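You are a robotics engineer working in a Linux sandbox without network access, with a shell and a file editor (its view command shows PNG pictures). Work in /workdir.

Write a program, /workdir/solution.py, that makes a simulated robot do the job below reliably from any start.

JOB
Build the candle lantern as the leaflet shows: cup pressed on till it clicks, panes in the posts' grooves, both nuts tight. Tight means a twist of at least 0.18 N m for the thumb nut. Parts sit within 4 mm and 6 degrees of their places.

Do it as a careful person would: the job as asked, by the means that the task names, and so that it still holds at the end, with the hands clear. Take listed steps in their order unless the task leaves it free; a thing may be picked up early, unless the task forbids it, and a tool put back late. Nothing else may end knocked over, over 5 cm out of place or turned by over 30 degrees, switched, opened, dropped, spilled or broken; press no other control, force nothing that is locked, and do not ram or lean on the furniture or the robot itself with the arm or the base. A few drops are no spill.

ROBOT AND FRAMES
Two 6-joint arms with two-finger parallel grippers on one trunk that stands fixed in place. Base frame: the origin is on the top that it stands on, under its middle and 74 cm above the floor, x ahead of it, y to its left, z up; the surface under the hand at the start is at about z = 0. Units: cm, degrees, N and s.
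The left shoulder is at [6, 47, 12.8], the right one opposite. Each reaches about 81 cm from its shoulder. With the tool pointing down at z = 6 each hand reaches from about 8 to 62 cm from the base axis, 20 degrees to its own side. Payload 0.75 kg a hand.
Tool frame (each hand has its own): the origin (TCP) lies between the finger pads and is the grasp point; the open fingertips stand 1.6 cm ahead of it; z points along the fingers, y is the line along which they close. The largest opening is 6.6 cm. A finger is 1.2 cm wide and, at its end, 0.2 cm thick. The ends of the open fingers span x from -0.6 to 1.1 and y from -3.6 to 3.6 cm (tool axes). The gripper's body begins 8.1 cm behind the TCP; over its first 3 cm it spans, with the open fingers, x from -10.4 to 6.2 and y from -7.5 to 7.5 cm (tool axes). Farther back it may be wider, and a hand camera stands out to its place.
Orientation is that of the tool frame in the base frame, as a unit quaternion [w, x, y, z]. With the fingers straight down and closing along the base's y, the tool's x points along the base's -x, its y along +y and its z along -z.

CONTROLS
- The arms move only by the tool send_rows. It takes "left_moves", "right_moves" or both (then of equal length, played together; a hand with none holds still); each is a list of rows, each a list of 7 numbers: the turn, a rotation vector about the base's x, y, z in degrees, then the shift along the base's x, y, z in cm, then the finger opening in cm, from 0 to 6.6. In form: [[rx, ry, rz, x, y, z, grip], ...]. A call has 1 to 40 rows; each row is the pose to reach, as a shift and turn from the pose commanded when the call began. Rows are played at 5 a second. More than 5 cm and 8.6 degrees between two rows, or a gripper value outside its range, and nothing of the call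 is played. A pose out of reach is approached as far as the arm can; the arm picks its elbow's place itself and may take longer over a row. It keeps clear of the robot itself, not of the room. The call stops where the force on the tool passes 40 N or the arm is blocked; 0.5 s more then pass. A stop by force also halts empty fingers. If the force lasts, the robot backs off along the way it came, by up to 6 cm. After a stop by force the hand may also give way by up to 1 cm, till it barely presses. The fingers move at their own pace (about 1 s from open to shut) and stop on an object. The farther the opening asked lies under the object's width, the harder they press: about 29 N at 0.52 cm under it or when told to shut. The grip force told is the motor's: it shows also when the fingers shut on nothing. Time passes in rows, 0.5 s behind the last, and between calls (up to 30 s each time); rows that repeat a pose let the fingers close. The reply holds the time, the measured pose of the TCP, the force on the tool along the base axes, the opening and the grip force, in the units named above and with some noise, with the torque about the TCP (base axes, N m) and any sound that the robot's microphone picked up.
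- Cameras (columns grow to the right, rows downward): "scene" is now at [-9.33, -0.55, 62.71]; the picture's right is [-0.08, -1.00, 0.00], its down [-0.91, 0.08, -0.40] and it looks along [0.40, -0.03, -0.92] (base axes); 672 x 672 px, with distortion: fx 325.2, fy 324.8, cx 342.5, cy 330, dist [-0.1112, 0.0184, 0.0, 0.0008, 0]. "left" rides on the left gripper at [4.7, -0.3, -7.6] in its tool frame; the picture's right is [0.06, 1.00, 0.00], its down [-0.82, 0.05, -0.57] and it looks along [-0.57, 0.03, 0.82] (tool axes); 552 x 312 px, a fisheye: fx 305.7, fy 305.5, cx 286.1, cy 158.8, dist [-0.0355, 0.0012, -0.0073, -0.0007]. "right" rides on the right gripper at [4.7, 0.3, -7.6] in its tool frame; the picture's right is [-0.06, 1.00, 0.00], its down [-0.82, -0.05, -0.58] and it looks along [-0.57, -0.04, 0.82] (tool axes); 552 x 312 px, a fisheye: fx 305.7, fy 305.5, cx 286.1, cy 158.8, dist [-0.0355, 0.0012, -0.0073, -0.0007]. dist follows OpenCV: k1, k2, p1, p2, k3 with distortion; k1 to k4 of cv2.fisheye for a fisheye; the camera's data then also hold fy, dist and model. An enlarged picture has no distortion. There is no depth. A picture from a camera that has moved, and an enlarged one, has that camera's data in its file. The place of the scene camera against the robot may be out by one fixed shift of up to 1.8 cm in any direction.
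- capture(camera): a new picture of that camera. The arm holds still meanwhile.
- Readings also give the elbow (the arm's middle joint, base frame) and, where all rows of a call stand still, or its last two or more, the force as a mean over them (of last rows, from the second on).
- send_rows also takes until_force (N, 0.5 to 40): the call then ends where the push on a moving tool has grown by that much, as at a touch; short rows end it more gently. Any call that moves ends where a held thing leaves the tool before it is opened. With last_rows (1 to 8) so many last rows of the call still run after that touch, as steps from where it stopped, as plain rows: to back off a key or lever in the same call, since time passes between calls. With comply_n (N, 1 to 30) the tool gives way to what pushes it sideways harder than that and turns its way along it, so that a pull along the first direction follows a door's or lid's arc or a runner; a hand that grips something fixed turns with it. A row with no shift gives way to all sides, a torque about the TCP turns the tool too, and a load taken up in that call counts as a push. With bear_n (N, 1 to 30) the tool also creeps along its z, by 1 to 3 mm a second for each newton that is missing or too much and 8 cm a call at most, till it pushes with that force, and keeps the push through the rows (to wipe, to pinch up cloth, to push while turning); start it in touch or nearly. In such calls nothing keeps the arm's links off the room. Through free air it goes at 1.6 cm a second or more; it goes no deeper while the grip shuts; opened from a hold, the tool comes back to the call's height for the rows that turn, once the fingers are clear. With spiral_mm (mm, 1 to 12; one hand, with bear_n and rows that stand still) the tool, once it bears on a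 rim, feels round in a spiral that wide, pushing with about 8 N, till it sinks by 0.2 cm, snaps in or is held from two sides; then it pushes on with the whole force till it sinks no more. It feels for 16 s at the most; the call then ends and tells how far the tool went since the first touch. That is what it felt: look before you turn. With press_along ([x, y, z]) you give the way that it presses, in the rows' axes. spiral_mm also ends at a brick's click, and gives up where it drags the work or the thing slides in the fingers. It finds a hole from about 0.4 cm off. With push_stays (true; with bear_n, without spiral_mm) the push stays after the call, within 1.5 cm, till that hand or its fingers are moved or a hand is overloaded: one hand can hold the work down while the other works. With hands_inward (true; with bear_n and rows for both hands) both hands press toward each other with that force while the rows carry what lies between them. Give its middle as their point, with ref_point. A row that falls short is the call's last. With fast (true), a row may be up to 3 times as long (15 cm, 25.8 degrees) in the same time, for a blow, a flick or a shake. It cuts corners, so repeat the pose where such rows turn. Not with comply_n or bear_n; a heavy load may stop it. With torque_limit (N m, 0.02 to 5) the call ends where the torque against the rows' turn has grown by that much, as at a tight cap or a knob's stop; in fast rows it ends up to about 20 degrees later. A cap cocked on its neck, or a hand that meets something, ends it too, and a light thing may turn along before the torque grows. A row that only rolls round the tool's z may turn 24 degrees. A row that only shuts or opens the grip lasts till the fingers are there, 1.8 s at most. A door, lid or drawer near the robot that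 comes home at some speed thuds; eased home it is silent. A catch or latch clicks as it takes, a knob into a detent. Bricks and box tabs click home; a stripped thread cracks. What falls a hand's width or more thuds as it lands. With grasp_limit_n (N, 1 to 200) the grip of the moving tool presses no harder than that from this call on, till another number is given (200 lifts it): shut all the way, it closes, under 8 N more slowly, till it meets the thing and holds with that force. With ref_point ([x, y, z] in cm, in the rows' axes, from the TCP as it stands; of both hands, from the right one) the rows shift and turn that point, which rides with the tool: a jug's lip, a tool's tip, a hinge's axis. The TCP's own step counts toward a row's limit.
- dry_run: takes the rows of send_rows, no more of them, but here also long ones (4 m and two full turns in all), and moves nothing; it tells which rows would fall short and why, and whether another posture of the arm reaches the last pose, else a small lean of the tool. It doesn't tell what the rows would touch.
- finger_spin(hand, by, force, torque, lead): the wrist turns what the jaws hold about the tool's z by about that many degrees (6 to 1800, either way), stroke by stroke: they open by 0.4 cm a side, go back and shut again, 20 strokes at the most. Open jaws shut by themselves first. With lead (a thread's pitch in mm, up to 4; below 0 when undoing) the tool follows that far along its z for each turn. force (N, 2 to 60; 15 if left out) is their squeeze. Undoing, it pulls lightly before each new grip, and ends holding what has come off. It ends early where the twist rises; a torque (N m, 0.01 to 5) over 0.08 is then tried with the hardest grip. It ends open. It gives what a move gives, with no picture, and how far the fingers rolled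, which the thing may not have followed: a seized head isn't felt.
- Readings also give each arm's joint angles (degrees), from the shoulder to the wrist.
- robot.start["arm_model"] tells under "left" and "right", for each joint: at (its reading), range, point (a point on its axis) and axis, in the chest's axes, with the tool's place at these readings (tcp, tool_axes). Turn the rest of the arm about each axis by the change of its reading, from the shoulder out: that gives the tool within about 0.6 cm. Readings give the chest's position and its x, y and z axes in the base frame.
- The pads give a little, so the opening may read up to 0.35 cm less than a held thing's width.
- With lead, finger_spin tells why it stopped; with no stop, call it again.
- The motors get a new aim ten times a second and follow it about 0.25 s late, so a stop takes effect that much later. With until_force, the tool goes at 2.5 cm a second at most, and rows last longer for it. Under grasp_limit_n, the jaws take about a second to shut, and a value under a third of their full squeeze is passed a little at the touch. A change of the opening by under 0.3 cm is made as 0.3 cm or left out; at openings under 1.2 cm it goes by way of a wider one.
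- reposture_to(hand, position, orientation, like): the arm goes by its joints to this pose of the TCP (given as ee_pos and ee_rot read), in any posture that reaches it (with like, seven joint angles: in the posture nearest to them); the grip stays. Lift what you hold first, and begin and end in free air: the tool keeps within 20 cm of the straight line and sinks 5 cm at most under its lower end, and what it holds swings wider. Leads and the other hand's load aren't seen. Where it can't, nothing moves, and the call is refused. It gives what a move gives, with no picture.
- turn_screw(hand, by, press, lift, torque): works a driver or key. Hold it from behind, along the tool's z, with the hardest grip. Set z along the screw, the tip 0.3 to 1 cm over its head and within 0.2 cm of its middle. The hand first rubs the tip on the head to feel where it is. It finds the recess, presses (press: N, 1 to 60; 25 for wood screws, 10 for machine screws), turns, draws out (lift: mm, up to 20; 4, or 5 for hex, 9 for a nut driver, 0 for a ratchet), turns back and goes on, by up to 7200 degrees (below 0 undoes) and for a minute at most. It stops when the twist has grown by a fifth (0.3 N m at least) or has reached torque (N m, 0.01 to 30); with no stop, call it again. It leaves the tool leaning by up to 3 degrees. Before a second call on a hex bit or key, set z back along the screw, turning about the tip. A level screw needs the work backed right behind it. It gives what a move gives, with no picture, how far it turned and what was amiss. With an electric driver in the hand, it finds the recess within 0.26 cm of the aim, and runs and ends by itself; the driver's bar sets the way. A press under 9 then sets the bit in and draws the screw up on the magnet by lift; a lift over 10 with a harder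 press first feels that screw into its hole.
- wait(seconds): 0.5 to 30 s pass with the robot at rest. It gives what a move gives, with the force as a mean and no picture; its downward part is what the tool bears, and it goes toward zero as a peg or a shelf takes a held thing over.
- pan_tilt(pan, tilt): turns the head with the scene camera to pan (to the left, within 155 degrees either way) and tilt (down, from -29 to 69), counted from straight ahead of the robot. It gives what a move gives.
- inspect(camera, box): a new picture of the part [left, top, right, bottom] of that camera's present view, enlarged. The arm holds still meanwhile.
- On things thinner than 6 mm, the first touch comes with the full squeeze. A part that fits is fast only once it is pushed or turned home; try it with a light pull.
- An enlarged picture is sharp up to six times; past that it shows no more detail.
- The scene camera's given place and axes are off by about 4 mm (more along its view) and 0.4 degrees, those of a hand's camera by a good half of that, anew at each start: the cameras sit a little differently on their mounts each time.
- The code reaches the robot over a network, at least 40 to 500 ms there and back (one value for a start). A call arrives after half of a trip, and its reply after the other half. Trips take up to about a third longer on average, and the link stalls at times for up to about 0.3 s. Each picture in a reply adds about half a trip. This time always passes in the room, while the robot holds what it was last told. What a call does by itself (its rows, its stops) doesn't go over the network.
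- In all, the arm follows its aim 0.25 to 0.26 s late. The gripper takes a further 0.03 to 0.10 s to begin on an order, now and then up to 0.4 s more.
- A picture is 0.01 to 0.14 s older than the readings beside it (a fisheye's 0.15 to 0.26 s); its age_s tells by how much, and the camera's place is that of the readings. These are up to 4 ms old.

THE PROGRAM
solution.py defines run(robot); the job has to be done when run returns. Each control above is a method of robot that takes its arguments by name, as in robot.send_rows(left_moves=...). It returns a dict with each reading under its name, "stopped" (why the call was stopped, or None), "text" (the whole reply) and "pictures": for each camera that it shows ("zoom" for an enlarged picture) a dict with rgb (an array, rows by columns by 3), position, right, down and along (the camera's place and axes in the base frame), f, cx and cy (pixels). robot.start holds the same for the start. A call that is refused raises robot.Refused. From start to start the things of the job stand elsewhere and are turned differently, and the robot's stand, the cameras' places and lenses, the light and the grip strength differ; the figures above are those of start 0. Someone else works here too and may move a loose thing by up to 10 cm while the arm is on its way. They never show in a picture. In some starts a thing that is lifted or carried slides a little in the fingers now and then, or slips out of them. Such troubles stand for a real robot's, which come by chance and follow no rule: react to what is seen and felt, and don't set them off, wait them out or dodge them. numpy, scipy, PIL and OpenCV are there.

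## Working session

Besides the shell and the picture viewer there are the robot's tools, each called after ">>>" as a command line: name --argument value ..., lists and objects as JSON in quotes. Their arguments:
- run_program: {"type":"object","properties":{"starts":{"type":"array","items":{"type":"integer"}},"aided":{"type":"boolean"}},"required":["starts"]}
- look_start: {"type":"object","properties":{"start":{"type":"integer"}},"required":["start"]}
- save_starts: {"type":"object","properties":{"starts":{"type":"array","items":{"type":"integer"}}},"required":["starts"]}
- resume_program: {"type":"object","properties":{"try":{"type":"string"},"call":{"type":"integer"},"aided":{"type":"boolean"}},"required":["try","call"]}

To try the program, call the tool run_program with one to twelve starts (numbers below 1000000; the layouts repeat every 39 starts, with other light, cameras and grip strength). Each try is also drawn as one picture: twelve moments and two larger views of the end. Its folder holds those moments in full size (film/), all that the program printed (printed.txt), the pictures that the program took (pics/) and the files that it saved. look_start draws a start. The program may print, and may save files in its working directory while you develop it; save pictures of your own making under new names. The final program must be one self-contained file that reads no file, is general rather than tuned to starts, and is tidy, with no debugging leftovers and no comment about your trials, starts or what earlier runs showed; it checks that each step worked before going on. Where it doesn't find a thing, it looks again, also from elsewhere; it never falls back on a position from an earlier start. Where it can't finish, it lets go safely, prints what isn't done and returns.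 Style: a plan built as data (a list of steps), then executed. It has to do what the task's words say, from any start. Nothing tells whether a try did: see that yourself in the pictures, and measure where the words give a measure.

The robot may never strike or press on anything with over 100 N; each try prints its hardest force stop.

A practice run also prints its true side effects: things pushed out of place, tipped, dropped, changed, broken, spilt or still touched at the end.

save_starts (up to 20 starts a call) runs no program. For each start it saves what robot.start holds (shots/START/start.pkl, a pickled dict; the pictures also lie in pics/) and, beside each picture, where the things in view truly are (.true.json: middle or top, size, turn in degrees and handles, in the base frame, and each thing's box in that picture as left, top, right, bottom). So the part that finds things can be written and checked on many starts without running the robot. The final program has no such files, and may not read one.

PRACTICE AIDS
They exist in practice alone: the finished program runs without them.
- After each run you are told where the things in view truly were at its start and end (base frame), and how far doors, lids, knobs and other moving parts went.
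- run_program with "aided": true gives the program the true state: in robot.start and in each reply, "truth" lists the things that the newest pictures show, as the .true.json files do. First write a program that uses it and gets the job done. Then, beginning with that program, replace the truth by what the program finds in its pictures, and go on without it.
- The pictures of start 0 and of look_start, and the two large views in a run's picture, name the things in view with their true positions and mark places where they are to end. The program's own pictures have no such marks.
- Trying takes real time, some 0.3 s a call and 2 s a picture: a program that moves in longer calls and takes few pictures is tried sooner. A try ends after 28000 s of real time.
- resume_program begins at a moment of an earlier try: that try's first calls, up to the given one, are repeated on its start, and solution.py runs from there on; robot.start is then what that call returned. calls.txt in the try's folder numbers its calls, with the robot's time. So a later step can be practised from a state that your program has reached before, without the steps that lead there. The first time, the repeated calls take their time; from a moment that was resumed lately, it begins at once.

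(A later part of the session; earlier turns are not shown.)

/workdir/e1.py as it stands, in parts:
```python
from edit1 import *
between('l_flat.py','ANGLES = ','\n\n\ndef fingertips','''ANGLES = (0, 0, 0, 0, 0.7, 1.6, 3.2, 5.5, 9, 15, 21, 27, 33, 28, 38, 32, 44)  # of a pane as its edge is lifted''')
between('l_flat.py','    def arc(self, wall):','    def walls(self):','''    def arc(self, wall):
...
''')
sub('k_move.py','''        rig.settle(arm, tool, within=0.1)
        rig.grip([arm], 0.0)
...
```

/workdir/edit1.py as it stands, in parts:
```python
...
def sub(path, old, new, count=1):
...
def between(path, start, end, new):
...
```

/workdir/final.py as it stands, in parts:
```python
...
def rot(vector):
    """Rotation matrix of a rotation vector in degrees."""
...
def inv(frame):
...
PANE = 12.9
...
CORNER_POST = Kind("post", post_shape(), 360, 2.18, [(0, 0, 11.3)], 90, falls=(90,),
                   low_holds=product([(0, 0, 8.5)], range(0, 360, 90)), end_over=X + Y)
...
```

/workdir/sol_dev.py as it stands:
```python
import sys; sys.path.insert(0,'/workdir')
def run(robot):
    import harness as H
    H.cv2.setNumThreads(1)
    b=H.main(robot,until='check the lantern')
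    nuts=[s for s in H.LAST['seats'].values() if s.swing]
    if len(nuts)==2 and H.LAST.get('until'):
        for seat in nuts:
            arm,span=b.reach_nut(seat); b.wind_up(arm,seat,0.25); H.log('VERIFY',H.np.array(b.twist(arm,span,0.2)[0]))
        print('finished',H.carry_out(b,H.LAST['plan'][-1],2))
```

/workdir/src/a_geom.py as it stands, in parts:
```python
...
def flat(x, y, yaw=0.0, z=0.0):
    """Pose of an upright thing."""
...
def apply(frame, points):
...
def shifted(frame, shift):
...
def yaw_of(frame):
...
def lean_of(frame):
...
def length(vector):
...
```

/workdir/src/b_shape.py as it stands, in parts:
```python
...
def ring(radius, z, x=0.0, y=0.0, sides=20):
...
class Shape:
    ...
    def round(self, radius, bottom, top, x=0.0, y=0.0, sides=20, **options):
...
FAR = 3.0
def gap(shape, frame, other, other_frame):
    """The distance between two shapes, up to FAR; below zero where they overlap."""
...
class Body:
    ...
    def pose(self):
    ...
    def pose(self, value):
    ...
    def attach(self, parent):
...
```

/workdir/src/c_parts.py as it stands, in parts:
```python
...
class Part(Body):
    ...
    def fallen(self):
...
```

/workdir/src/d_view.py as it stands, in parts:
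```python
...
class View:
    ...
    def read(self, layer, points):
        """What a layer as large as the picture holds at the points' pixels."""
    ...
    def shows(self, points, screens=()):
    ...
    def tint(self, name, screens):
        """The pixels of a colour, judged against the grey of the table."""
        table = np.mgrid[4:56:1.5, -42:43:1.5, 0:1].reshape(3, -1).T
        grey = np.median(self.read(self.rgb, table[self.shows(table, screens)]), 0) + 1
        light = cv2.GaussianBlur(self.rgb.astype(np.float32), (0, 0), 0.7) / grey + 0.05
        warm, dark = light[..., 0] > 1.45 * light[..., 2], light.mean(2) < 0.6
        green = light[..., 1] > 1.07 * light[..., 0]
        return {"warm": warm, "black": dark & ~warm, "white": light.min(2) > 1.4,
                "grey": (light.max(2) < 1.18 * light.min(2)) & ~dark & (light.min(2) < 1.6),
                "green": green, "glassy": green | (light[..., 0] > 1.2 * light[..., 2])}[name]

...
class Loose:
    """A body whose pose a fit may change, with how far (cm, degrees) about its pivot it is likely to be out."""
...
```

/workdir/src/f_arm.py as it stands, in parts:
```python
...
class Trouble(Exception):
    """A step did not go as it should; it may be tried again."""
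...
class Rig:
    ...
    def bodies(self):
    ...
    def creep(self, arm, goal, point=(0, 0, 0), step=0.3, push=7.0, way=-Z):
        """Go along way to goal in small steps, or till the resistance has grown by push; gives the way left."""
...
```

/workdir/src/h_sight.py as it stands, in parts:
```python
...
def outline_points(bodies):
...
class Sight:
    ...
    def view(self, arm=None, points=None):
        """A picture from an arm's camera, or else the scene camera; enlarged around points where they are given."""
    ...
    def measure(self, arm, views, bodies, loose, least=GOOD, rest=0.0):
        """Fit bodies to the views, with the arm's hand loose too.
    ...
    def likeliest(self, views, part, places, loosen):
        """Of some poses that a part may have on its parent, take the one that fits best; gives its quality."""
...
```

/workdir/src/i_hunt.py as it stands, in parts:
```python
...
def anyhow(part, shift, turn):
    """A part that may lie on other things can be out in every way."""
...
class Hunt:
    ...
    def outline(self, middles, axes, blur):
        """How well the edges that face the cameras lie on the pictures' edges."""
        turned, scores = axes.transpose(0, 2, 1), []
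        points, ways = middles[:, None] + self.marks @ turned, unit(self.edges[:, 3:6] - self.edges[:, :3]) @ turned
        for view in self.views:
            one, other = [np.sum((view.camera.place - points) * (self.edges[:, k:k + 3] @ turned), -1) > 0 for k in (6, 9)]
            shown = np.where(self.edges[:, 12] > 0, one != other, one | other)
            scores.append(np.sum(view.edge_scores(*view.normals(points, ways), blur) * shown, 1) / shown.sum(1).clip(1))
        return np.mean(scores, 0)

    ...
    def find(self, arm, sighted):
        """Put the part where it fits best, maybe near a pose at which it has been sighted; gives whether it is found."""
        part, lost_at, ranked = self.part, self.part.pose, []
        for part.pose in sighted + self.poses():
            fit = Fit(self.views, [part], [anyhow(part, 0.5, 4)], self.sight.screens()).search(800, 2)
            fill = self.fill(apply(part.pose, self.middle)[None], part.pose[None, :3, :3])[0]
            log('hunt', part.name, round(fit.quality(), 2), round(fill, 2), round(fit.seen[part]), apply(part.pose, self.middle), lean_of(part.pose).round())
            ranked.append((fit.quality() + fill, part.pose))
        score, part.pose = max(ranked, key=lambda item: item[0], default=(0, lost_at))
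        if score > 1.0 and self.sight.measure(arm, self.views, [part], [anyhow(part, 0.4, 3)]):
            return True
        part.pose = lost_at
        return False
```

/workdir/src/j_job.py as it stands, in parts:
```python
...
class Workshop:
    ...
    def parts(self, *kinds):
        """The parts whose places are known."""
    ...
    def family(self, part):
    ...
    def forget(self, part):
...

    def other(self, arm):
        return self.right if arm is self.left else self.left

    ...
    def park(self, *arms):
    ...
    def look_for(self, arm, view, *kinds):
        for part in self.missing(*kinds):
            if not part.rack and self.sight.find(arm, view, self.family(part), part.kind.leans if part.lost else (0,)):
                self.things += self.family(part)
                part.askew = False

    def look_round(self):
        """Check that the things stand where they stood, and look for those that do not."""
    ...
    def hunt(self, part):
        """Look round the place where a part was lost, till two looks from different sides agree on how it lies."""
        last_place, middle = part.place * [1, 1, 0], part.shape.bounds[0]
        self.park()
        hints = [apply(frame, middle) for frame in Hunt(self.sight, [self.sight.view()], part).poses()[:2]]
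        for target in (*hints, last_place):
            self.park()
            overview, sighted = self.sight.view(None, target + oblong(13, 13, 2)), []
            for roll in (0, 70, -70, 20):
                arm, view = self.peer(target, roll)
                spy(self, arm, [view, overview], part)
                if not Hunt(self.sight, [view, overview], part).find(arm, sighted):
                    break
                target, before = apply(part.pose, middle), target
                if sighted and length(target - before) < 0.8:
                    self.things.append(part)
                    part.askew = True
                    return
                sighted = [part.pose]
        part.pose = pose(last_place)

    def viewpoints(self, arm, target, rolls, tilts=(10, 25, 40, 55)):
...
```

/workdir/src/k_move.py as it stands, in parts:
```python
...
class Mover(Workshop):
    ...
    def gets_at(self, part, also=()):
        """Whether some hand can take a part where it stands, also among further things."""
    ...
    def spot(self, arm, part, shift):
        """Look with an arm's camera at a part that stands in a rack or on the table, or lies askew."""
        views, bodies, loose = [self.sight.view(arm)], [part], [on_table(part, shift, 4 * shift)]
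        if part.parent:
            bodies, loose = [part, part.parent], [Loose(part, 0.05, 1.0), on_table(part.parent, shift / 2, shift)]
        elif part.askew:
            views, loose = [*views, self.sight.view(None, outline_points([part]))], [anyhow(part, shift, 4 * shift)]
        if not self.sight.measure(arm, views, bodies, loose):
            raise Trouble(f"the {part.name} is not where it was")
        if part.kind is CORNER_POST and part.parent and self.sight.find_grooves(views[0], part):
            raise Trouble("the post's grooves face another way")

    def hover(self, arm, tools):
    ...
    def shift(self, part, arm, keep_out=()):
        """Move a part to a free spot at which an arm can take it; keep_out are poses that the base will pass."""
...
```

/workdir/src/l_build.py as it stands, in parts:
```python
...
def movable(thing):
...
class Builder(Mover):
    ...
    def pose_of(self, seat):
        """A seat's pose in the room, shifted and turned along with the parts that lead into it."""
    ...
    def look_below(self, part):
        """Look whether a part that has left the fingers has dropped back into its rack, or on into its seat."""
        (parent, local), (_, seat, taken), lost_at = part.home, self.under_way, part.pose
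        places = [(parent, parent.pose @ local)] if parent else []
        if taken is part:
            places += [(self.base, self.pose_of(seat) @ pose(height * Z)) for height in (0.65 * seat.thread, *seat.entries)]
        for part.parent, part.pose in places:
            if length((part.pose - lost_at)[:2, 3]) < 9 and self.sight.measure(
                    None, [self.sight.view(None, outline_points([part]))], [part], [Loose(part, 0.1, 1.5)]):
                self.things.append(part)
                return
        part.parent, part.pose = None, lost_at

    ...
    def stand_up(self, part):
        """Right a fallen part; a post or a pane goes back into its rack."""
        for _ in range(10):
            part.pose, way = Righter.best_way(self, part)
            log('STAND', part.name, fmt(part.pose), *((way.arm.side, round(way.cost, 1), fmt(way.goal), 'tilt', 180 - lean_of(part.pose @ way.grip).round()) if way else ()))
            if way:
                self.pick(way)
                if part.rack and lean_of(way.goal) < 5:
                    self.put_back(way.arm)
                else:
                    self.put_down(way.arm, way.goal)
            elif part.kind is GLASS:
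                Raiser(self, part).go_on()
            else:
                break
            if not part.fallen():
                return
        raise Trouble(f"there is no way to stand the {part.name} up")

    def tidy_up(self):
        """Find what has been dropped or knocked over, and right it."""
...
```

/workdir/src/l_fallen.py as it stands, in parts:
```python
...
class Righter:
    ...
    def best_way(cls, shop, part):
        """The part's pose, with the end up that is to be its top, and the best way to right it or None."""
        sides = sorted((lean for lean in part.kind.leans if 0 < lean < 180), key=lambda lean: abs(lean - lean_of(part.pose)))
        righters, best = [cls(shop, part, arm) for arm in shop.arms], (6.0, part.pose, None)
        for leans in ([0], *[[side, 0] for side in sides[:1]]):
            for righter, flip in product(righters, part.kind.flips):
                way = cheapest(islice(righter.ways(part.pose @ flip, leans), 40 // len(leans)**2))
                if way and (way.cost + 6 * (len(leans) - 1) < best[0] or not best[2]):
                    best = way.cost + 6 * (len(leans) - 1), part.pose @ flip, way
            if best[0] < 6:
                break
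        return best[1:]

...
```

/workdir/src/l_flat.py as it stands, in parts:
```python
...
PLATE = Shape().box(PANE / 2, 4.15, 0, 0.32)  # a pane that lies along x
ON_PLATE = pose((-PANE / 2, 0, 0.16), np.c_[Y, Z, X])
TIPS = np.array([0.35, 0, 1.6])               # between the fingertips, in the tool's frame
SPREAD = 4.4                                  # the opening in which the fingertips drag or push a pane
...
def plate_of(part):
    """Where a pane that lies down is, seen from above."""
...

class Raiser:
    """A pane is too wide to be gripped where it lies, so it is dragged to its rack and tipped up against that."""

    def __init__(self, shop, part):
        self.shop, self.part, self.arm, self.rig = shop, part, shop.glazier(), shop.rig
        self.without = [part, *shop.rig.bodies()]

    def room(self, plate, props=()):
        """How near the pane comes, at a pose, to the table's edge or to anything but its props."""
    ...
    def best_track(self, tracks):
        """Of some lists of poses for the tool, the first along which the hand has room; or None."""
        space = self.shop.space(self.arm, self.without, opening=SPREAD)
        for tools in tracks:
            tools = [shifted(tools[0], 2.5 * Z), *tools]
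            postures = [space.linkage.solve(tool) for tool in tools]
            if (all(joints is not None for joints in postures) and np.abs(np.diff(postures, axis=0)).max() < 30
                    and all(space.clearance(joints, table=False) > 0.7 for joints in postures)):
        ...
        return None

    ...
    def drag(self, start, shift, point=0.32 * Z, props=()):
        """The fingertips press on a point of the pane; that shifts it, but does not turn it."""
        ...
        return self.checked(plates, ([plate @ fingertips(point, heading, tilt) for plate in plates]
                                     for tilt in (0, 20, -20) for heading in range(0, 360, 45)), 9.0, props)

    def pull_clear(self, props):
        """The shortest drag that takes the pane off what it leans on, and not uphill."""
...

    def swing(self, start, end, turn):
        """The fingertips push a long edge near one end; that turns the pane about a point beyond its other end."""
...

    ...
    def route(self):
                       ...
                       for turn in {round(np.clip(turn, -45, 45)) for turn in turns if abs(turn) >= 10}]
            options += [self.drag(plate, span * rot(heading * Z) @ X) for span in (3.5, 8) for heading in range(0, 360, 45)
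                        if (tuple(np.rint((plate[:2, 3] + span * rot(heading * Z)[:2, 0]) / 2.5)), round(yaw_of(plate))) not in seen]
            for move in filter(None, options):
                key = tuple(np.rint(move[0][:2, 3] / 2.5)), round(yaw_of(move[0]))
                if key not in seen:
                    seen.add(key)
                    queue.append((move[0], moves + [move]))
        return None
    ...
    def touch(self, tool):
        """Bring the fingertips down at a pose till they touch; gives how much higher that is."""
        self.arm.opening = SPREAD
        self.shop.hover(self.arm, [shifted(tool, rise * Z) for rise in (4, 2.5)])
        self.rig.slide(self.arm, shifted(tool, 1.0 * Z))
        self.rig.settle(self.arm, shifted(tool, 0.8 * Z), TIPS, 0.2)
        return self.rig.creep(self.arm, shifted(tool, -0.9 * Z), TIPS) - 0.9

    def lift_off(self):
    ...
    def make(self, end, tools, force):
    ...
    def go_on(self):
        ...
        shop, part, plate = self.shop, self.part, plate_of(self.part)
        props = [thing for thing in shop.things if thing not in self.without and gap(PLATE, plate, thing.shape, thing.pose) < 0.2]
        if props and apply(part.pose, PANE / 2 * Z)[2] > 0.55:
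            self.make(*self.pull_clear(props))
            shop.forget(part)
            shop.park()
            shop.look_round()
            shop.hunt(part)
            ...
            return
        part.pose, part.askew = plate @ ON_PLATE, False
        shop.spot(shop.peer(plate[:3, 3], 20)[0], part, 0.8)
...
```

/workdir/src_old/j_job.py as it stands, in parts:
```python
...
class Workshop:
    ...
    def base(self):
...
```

```bash
cd /workdir; cat > e2.py <<'EOF'
from edit1 import *
sub('d_view.py','''        grey = np.median(self.read(self.rgb, table[self.shows(table, screens)]), 0) + 1
''','''        table = table[self.shows(table, screens)]
        grey = np.median(self.read(self.rgb, table) if len(table) > 10 else self.rgb.reshape(-1, 3), 0) + 1
''')
# doubt
sub('j_job.py','''    def other(self, arm):''','''    def doubt(self, part):
        """Have a part hunted for that does not lie as it seemed to."""
        self.forget(part)
        part.attach(None)
        part.home, part.askew = None, True

    def other(self, arm):''')
sub('j_job.py','''            if not part.rack and self.sight.find(arm, view, self.family(part), part.kind.leans if part.lost else (0,)):
                self.things += self.family(part)
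                part.askew = False
''','''            leans = part.kind.leans if part.lost else (0,)
            if not part.rack and not part.askew and self.sight.find(arm, view, self.family(part), leans):
                self.things += self.family(part)
''')
sub('j_job.py','''        part.pose = pose(last_place)
''','''        part.pose, part.askew = pose(last_place), False
''')
sub('k_move.py','''        if not self.sight.measure(arm, views, bodies, loose):
            raise Trouble(f"the {part.name} is not where it was")
''','''        if not self.sight.measure(arm, views, bodies, loose):
            if part.lost and (part.rack or part.fallen()):
                self.doubt(part)
            raise Trouble(f"the {part.name} is not where it was")
''')
sub('l_build.py','''            else:
                break
            if not part.fallen():
                return
''','''            else:
                self.doubt(part)
                break
            if not part.fallen():
                return
''')
between('l_build.py','''        places = [(parent, parent.pose @ local)] if parent else []''','''        part.parent, part.pose = None, lost_at''',
'''        places = [(parent, parent.pose @ local)] if parent else []
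        if taken is part and length((self.pose_of(seat) - lost_at)[:2, 3]) < 4:
            places += [(self.base, self.pose_of(seat) @ pose(height * Z)) for height in (0.65 * seat.thread, *seat.entries)]
        for part.parent, part.pose in places:
            if self.sight.measure(None, [self.sight.view(None, outline_points([part]))], [part], [Loose(part, 0.1, 1.5)]):
                self.things.append(part)
                return
''')
sub('i_hunt.py','''        if score > 1.0 and self.sight.measure(arm, self.views, [part], [anyhow(part, 0.4, 3)]):
            return True
''','''        if score > 1.0:
            rolls = [part.pose @ flat(0, 0, turn) for turn in ((0, 30, -30) if part.kind is CORNER_POST else (0,))]
            self.sight.likeliest(self.views, part, rolls, lambda: anyhow(part, 0.3, 4))
            if self.sight.measure(arm, self.views, [part], [anyhow(part, 0.4, 3)]):
                return True
''')
sub('i_hunt.py','''            one, other = [np.sum((view.camera.place - points) * (self.edges[:, k:k + 3] @ turned), -1) > 0 for k in (6, 9)]
''','''            sights = view.camera.place - points
            one, other = [np.sum(sights * (self.edges[:, k:k + 3] @ turned), -1) > 0 for k in (6, 9)]
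''')
sub('l_fallen.py','''        sides = sorted((lean for lean in part.kind.leans if 0 < lean < 180), key=lambda lean: abs(lean - lean_of(part.pose)))
''','''        sides = sorted(set(part.kind.leans) - {0, 180}, key=lambda lean: abs(lean - lean_of(part.pose)))
''')
# Raiser
sub('l_flat.py','''        self.without = [part, *shop.rig.bodies()]
''','''        self.without, self.opening = [part, *shop.rig.bodies()], SPREAD
''')
sub('l_flat.py','self.without, opening=SPREAD)','self.without, opening=self.opening)')
sub('l_flat.py','''        self.arm.opening = SPREAD
''','''        self.arm.opening = self.opening
''')
sub('l_flat.py','''        return self.rig.creep(self.arm, shifted(tool, -0.9 * Z), TIPS) - 0.9
''','''        depth = apply(tool, TIPS)[2] + 0.9
        return self.rig.creep(self.arm, shifted(tool, -depth * Z), TIPS) - depth
''')
sub('l_flat.py','''for heading in range(0, 360, 45)), 9.0, props)''','''for heading in range(0, 360, 45)),
                            9.0 if self.opening else 6.0, props)''')
between('l_flat.py','''    def pull_clear(self, props):''','''    def swing(''','''    def way_off(self, props):
        """The shortest drag, by a low corner or edge, that takes the pane off what it lies on, and not uphill; or None."""
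        start, up = plate_of(self.part), self.part.pose[:3, 1] * np.sign(self.part.pose[2, 1])
        points = apply(self.part.pose @ inv(ON_PLATE), np.mgrid[-5.1:6:5.1, -2.8:3:2.8, 0.16:1].reshape(3, -1).T) + 0.16 * up
        points = points[points[:, 2] < points[:, 2].min() + 0.5]
        spans = (3, 4.5, 6, 8, 10, 13) if props else (8, 6, 4)
        for spare, span, way in product((0.8, -FAR), spans, ring(1, 0, sides=12)):
            if way @ up > -0.02 and self.room(shifted(start, span * way)) > spare:
                for point in sorted(points, key=lambda point: -point @ way)[:2]:
                    move = self.drag(start, span * way, apply(inv(start), point), props)
                    if move:
                        return move
        return None

    def pull_clear(self, props):
        """Drag the pane off its props with the shut fingers, or else move the nearest part out of the way."""
        shop, part, self.opening = self.shop, self.part, 0.0
        move, plate = self.way_off(props), plate_of(part)
        if move:
            self.make(*move)
            shop.doubt(part)
            shop.park()
            shop.look_round()
            shop.hunt(part)
            if part not in shop.things:
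                raise Trouble("the pane is not to be seen")
            return
        near = [other for other in shop.parts() if movable(other) and length(other.place - plate[:3, 3]) < 16]
        near = [other for other in near if other not in props and shop.gets_at(other)]
        if not near:
            raise Trouble("there is no room to pull the pane clear")
        shop.shift(min(near, key=lambda other: length(other.place - plate[:3, 3])), self.arm, [plate, shop.base.pose])

''')
between('l_flat.py','''        props = [thing for thing in shop.things if thing not in self.without and gap''','''        part.pose, part.askew = plate @ ON_PLATE, False''',
'''        props = [thing for thing in shop.things
                 if thing not in self.without and gap(PLATE, plate, thing.shape, thing.pose) < 0.2]
        if apply(part.pose, PANE / 2 * Z)[2] > (0.55 if props else 0.8):
            self.pull_clear(props)
            return
''')
sub('l_flat.py','''            options += [self.drag(plate, span * rot(heading * Z) @ X) for span in (3.5, 8) for heading in range(0, 360, 45)
                        if (tuple(np.rint((plate[:2, 3] + span * rot(heading * Z)[:2, 0]) / 2.5)), round(yaw_of(plate))) not in seen]
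            for move in filter(None, options):
                key = tuple(np.rint(move[0][:2, 3] / 2.5)), round(yaw_of(move[0]))
                if key not in seen:
                    seen.add(key)
''','''            options += [self.drag(plate, shift) for span in (3.5, 8) for shift in ring(span, 0, sides=8)
                        if cell_of(shifted(plate, shift)) not in seen]
            for move in filter(None, options):
                if cell_of(move[0]) not in seen:
                    seen.add(cell_of(move[0]))
''')
sub('l_flat.py','''class Raiser:''','''def cell_of(plate):
    return *np.rint(plate[:2, 3] / 2.5), round(yaw_of(plate))


class Raiser:''')
EOF
python3 e2.py && python3 build.py; grep -n "def ring" -A5 src/b_shape.py; grep -n "class Body" -A45 src/b_shape.py; grep -c . runs/062_start10[137]/log.txt; grep -n "=====" runs/062_start1{01,03,07,08,32}/log.txt | grep dropped
```

```text
2954 lines; long: [(690, 126)]
9:def ring(radius, z, x=0.0, y=0.0, sides=20):
10-    angles = np.arange(sides) * 2 * np.pi / sides
11-    return np.c_[x + radius * np.cos(angles), y + radius * np.sin(angles), np.full(sides, z)]
12-
13-
14-class Shape:
131:class Body:
132-    """Something with a pose: free in the room, or riding on a parent (a hand, the lantern's base)."""
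133-
134-    def __init__(self, name, shape=None, local=np.eye(4), parent=None):
135-        self.name, self.shape, self.local, self.parent = name, shape, local.copy(), parent
136-
137-    @property
138-    def pose(self):
139-        return self.local if self.parent is None else self.parent.pose @ self.local
140-
141-    @pose.setter
142-    def pose(self, value):
143-        self.local = value.copy() if self.parent is None else inv(self.parent.pose) @ value
144-
145-    @property
146-    def place(self):
147-        return self.pose[:3, 3]
148-
149-    def attach(self, parent):
150-        now = self.pose
151-        self.parent = parent
152-        self.pose = now
153-
154-    def rides_on(self, other):
155-        return self is other or (self.parent is not None and self.parent.rides_on(other))
runs/062_start101/log.txt:327
runs/062_start103/log.txt:331
runs/062_start107/log.txt:365
runs/062_start101/log.txt:60:[58 128s] ===== press the cup on dropped strap cpu 14 rss 202 19:54
runs/062_start101/log.txt:119:[142 298s] ===== press the cup on dropped pane cpu 38 rss 438 19:57
runs/062_start101/log.txt:242:[332 709s] ===== press the cup on dropped post cpu 68 rss 438 20:04
runs/062_start103/log.txt:51:[56 112s] ===== press the cup on dropped pane cpu 15 rss 212 19:53
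runs/062_start103/log.txt:213:[171 386s] ===== press the cup on dropped strap cpu 63 rss 348 19:59
runs/062_start103/log.txt:253:[200 439s] ===== press the cup on dropped post cpu 74 rss 348 20:00
runs/062_start107/log.txt:54:[55 110s] ===== press the cup on dropped pane cpu 14 rss 201 19:54
runs/062_start107/log.txt:305:[153 271s] ===== press the cup on dropped post cpu 55 rss 340 19:57
runs/062_start107/log.txt:334:[172 300s] ===== press the cup on dropped strap cpu 57 rss 340 19:58
runs/062_start108/log.txt:52:[57 131s] ===== press the cup on dropped strap cpu 14 rss 202 19:54
runs/062_start108/log.txt:123:[85 180s] ===== press the cup on dropped pane cpu 21 rss 215 19:55
runs/062_start108/log.txt:181:[161 318s] ===== press the cup on dropped post cpu 37 rss 367 19:58
runs/062_start132/log.txt:68:[67 139s] ===== press the cup on dropped post cpu 17 rss 207 19:54
runs/062_start132/log.txt:96:[87 173s] ===== press the cup on dropped pane cpu 19 rss 207 19:54
runs/062_start132/log.txt:271:[172 342s] ===== press the cup on dropped strap cpu 72 rss 389 19:58
```

```bash
cd /workdir; sed -n 690p final.py; cp solution.py sol_drop.py; cp sol_dev.py solution.py; ls -d runs/058* runs/039* | tr '\n' ' '; nproc; free -g | head -2; df -h /workdir | tail -1
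```

```text
        places = np.arange(-reach, reach + 1) + (0.5 * (left - right) / np.minimum(left - 2 * mid + right, -1e-6)).clip(-1, 1)
runs/039_start118 runs/039_start123 runs/039_start125 runs/039_start126 runs/039_start127 runs/039_start128 runs/039_start131 runs/039_start132 runs/039_start133 runs/039_start134 runs/039_start136 runs/039_start138 runs/058_start101 runs/058_start102 runs/058_start103 runs/058_start105 runs/058_start106 runs/058_start107 runs/058_start108 runs/058_start109 runs/058_start112 runs/058_start113 runs/058_start114 runs/058_start116 2
               total        used        free      shared  buff/cache   available
Mem:               3           0           3           0           0           3
/dev/vda        252G  3.4G   78G   5% /
```

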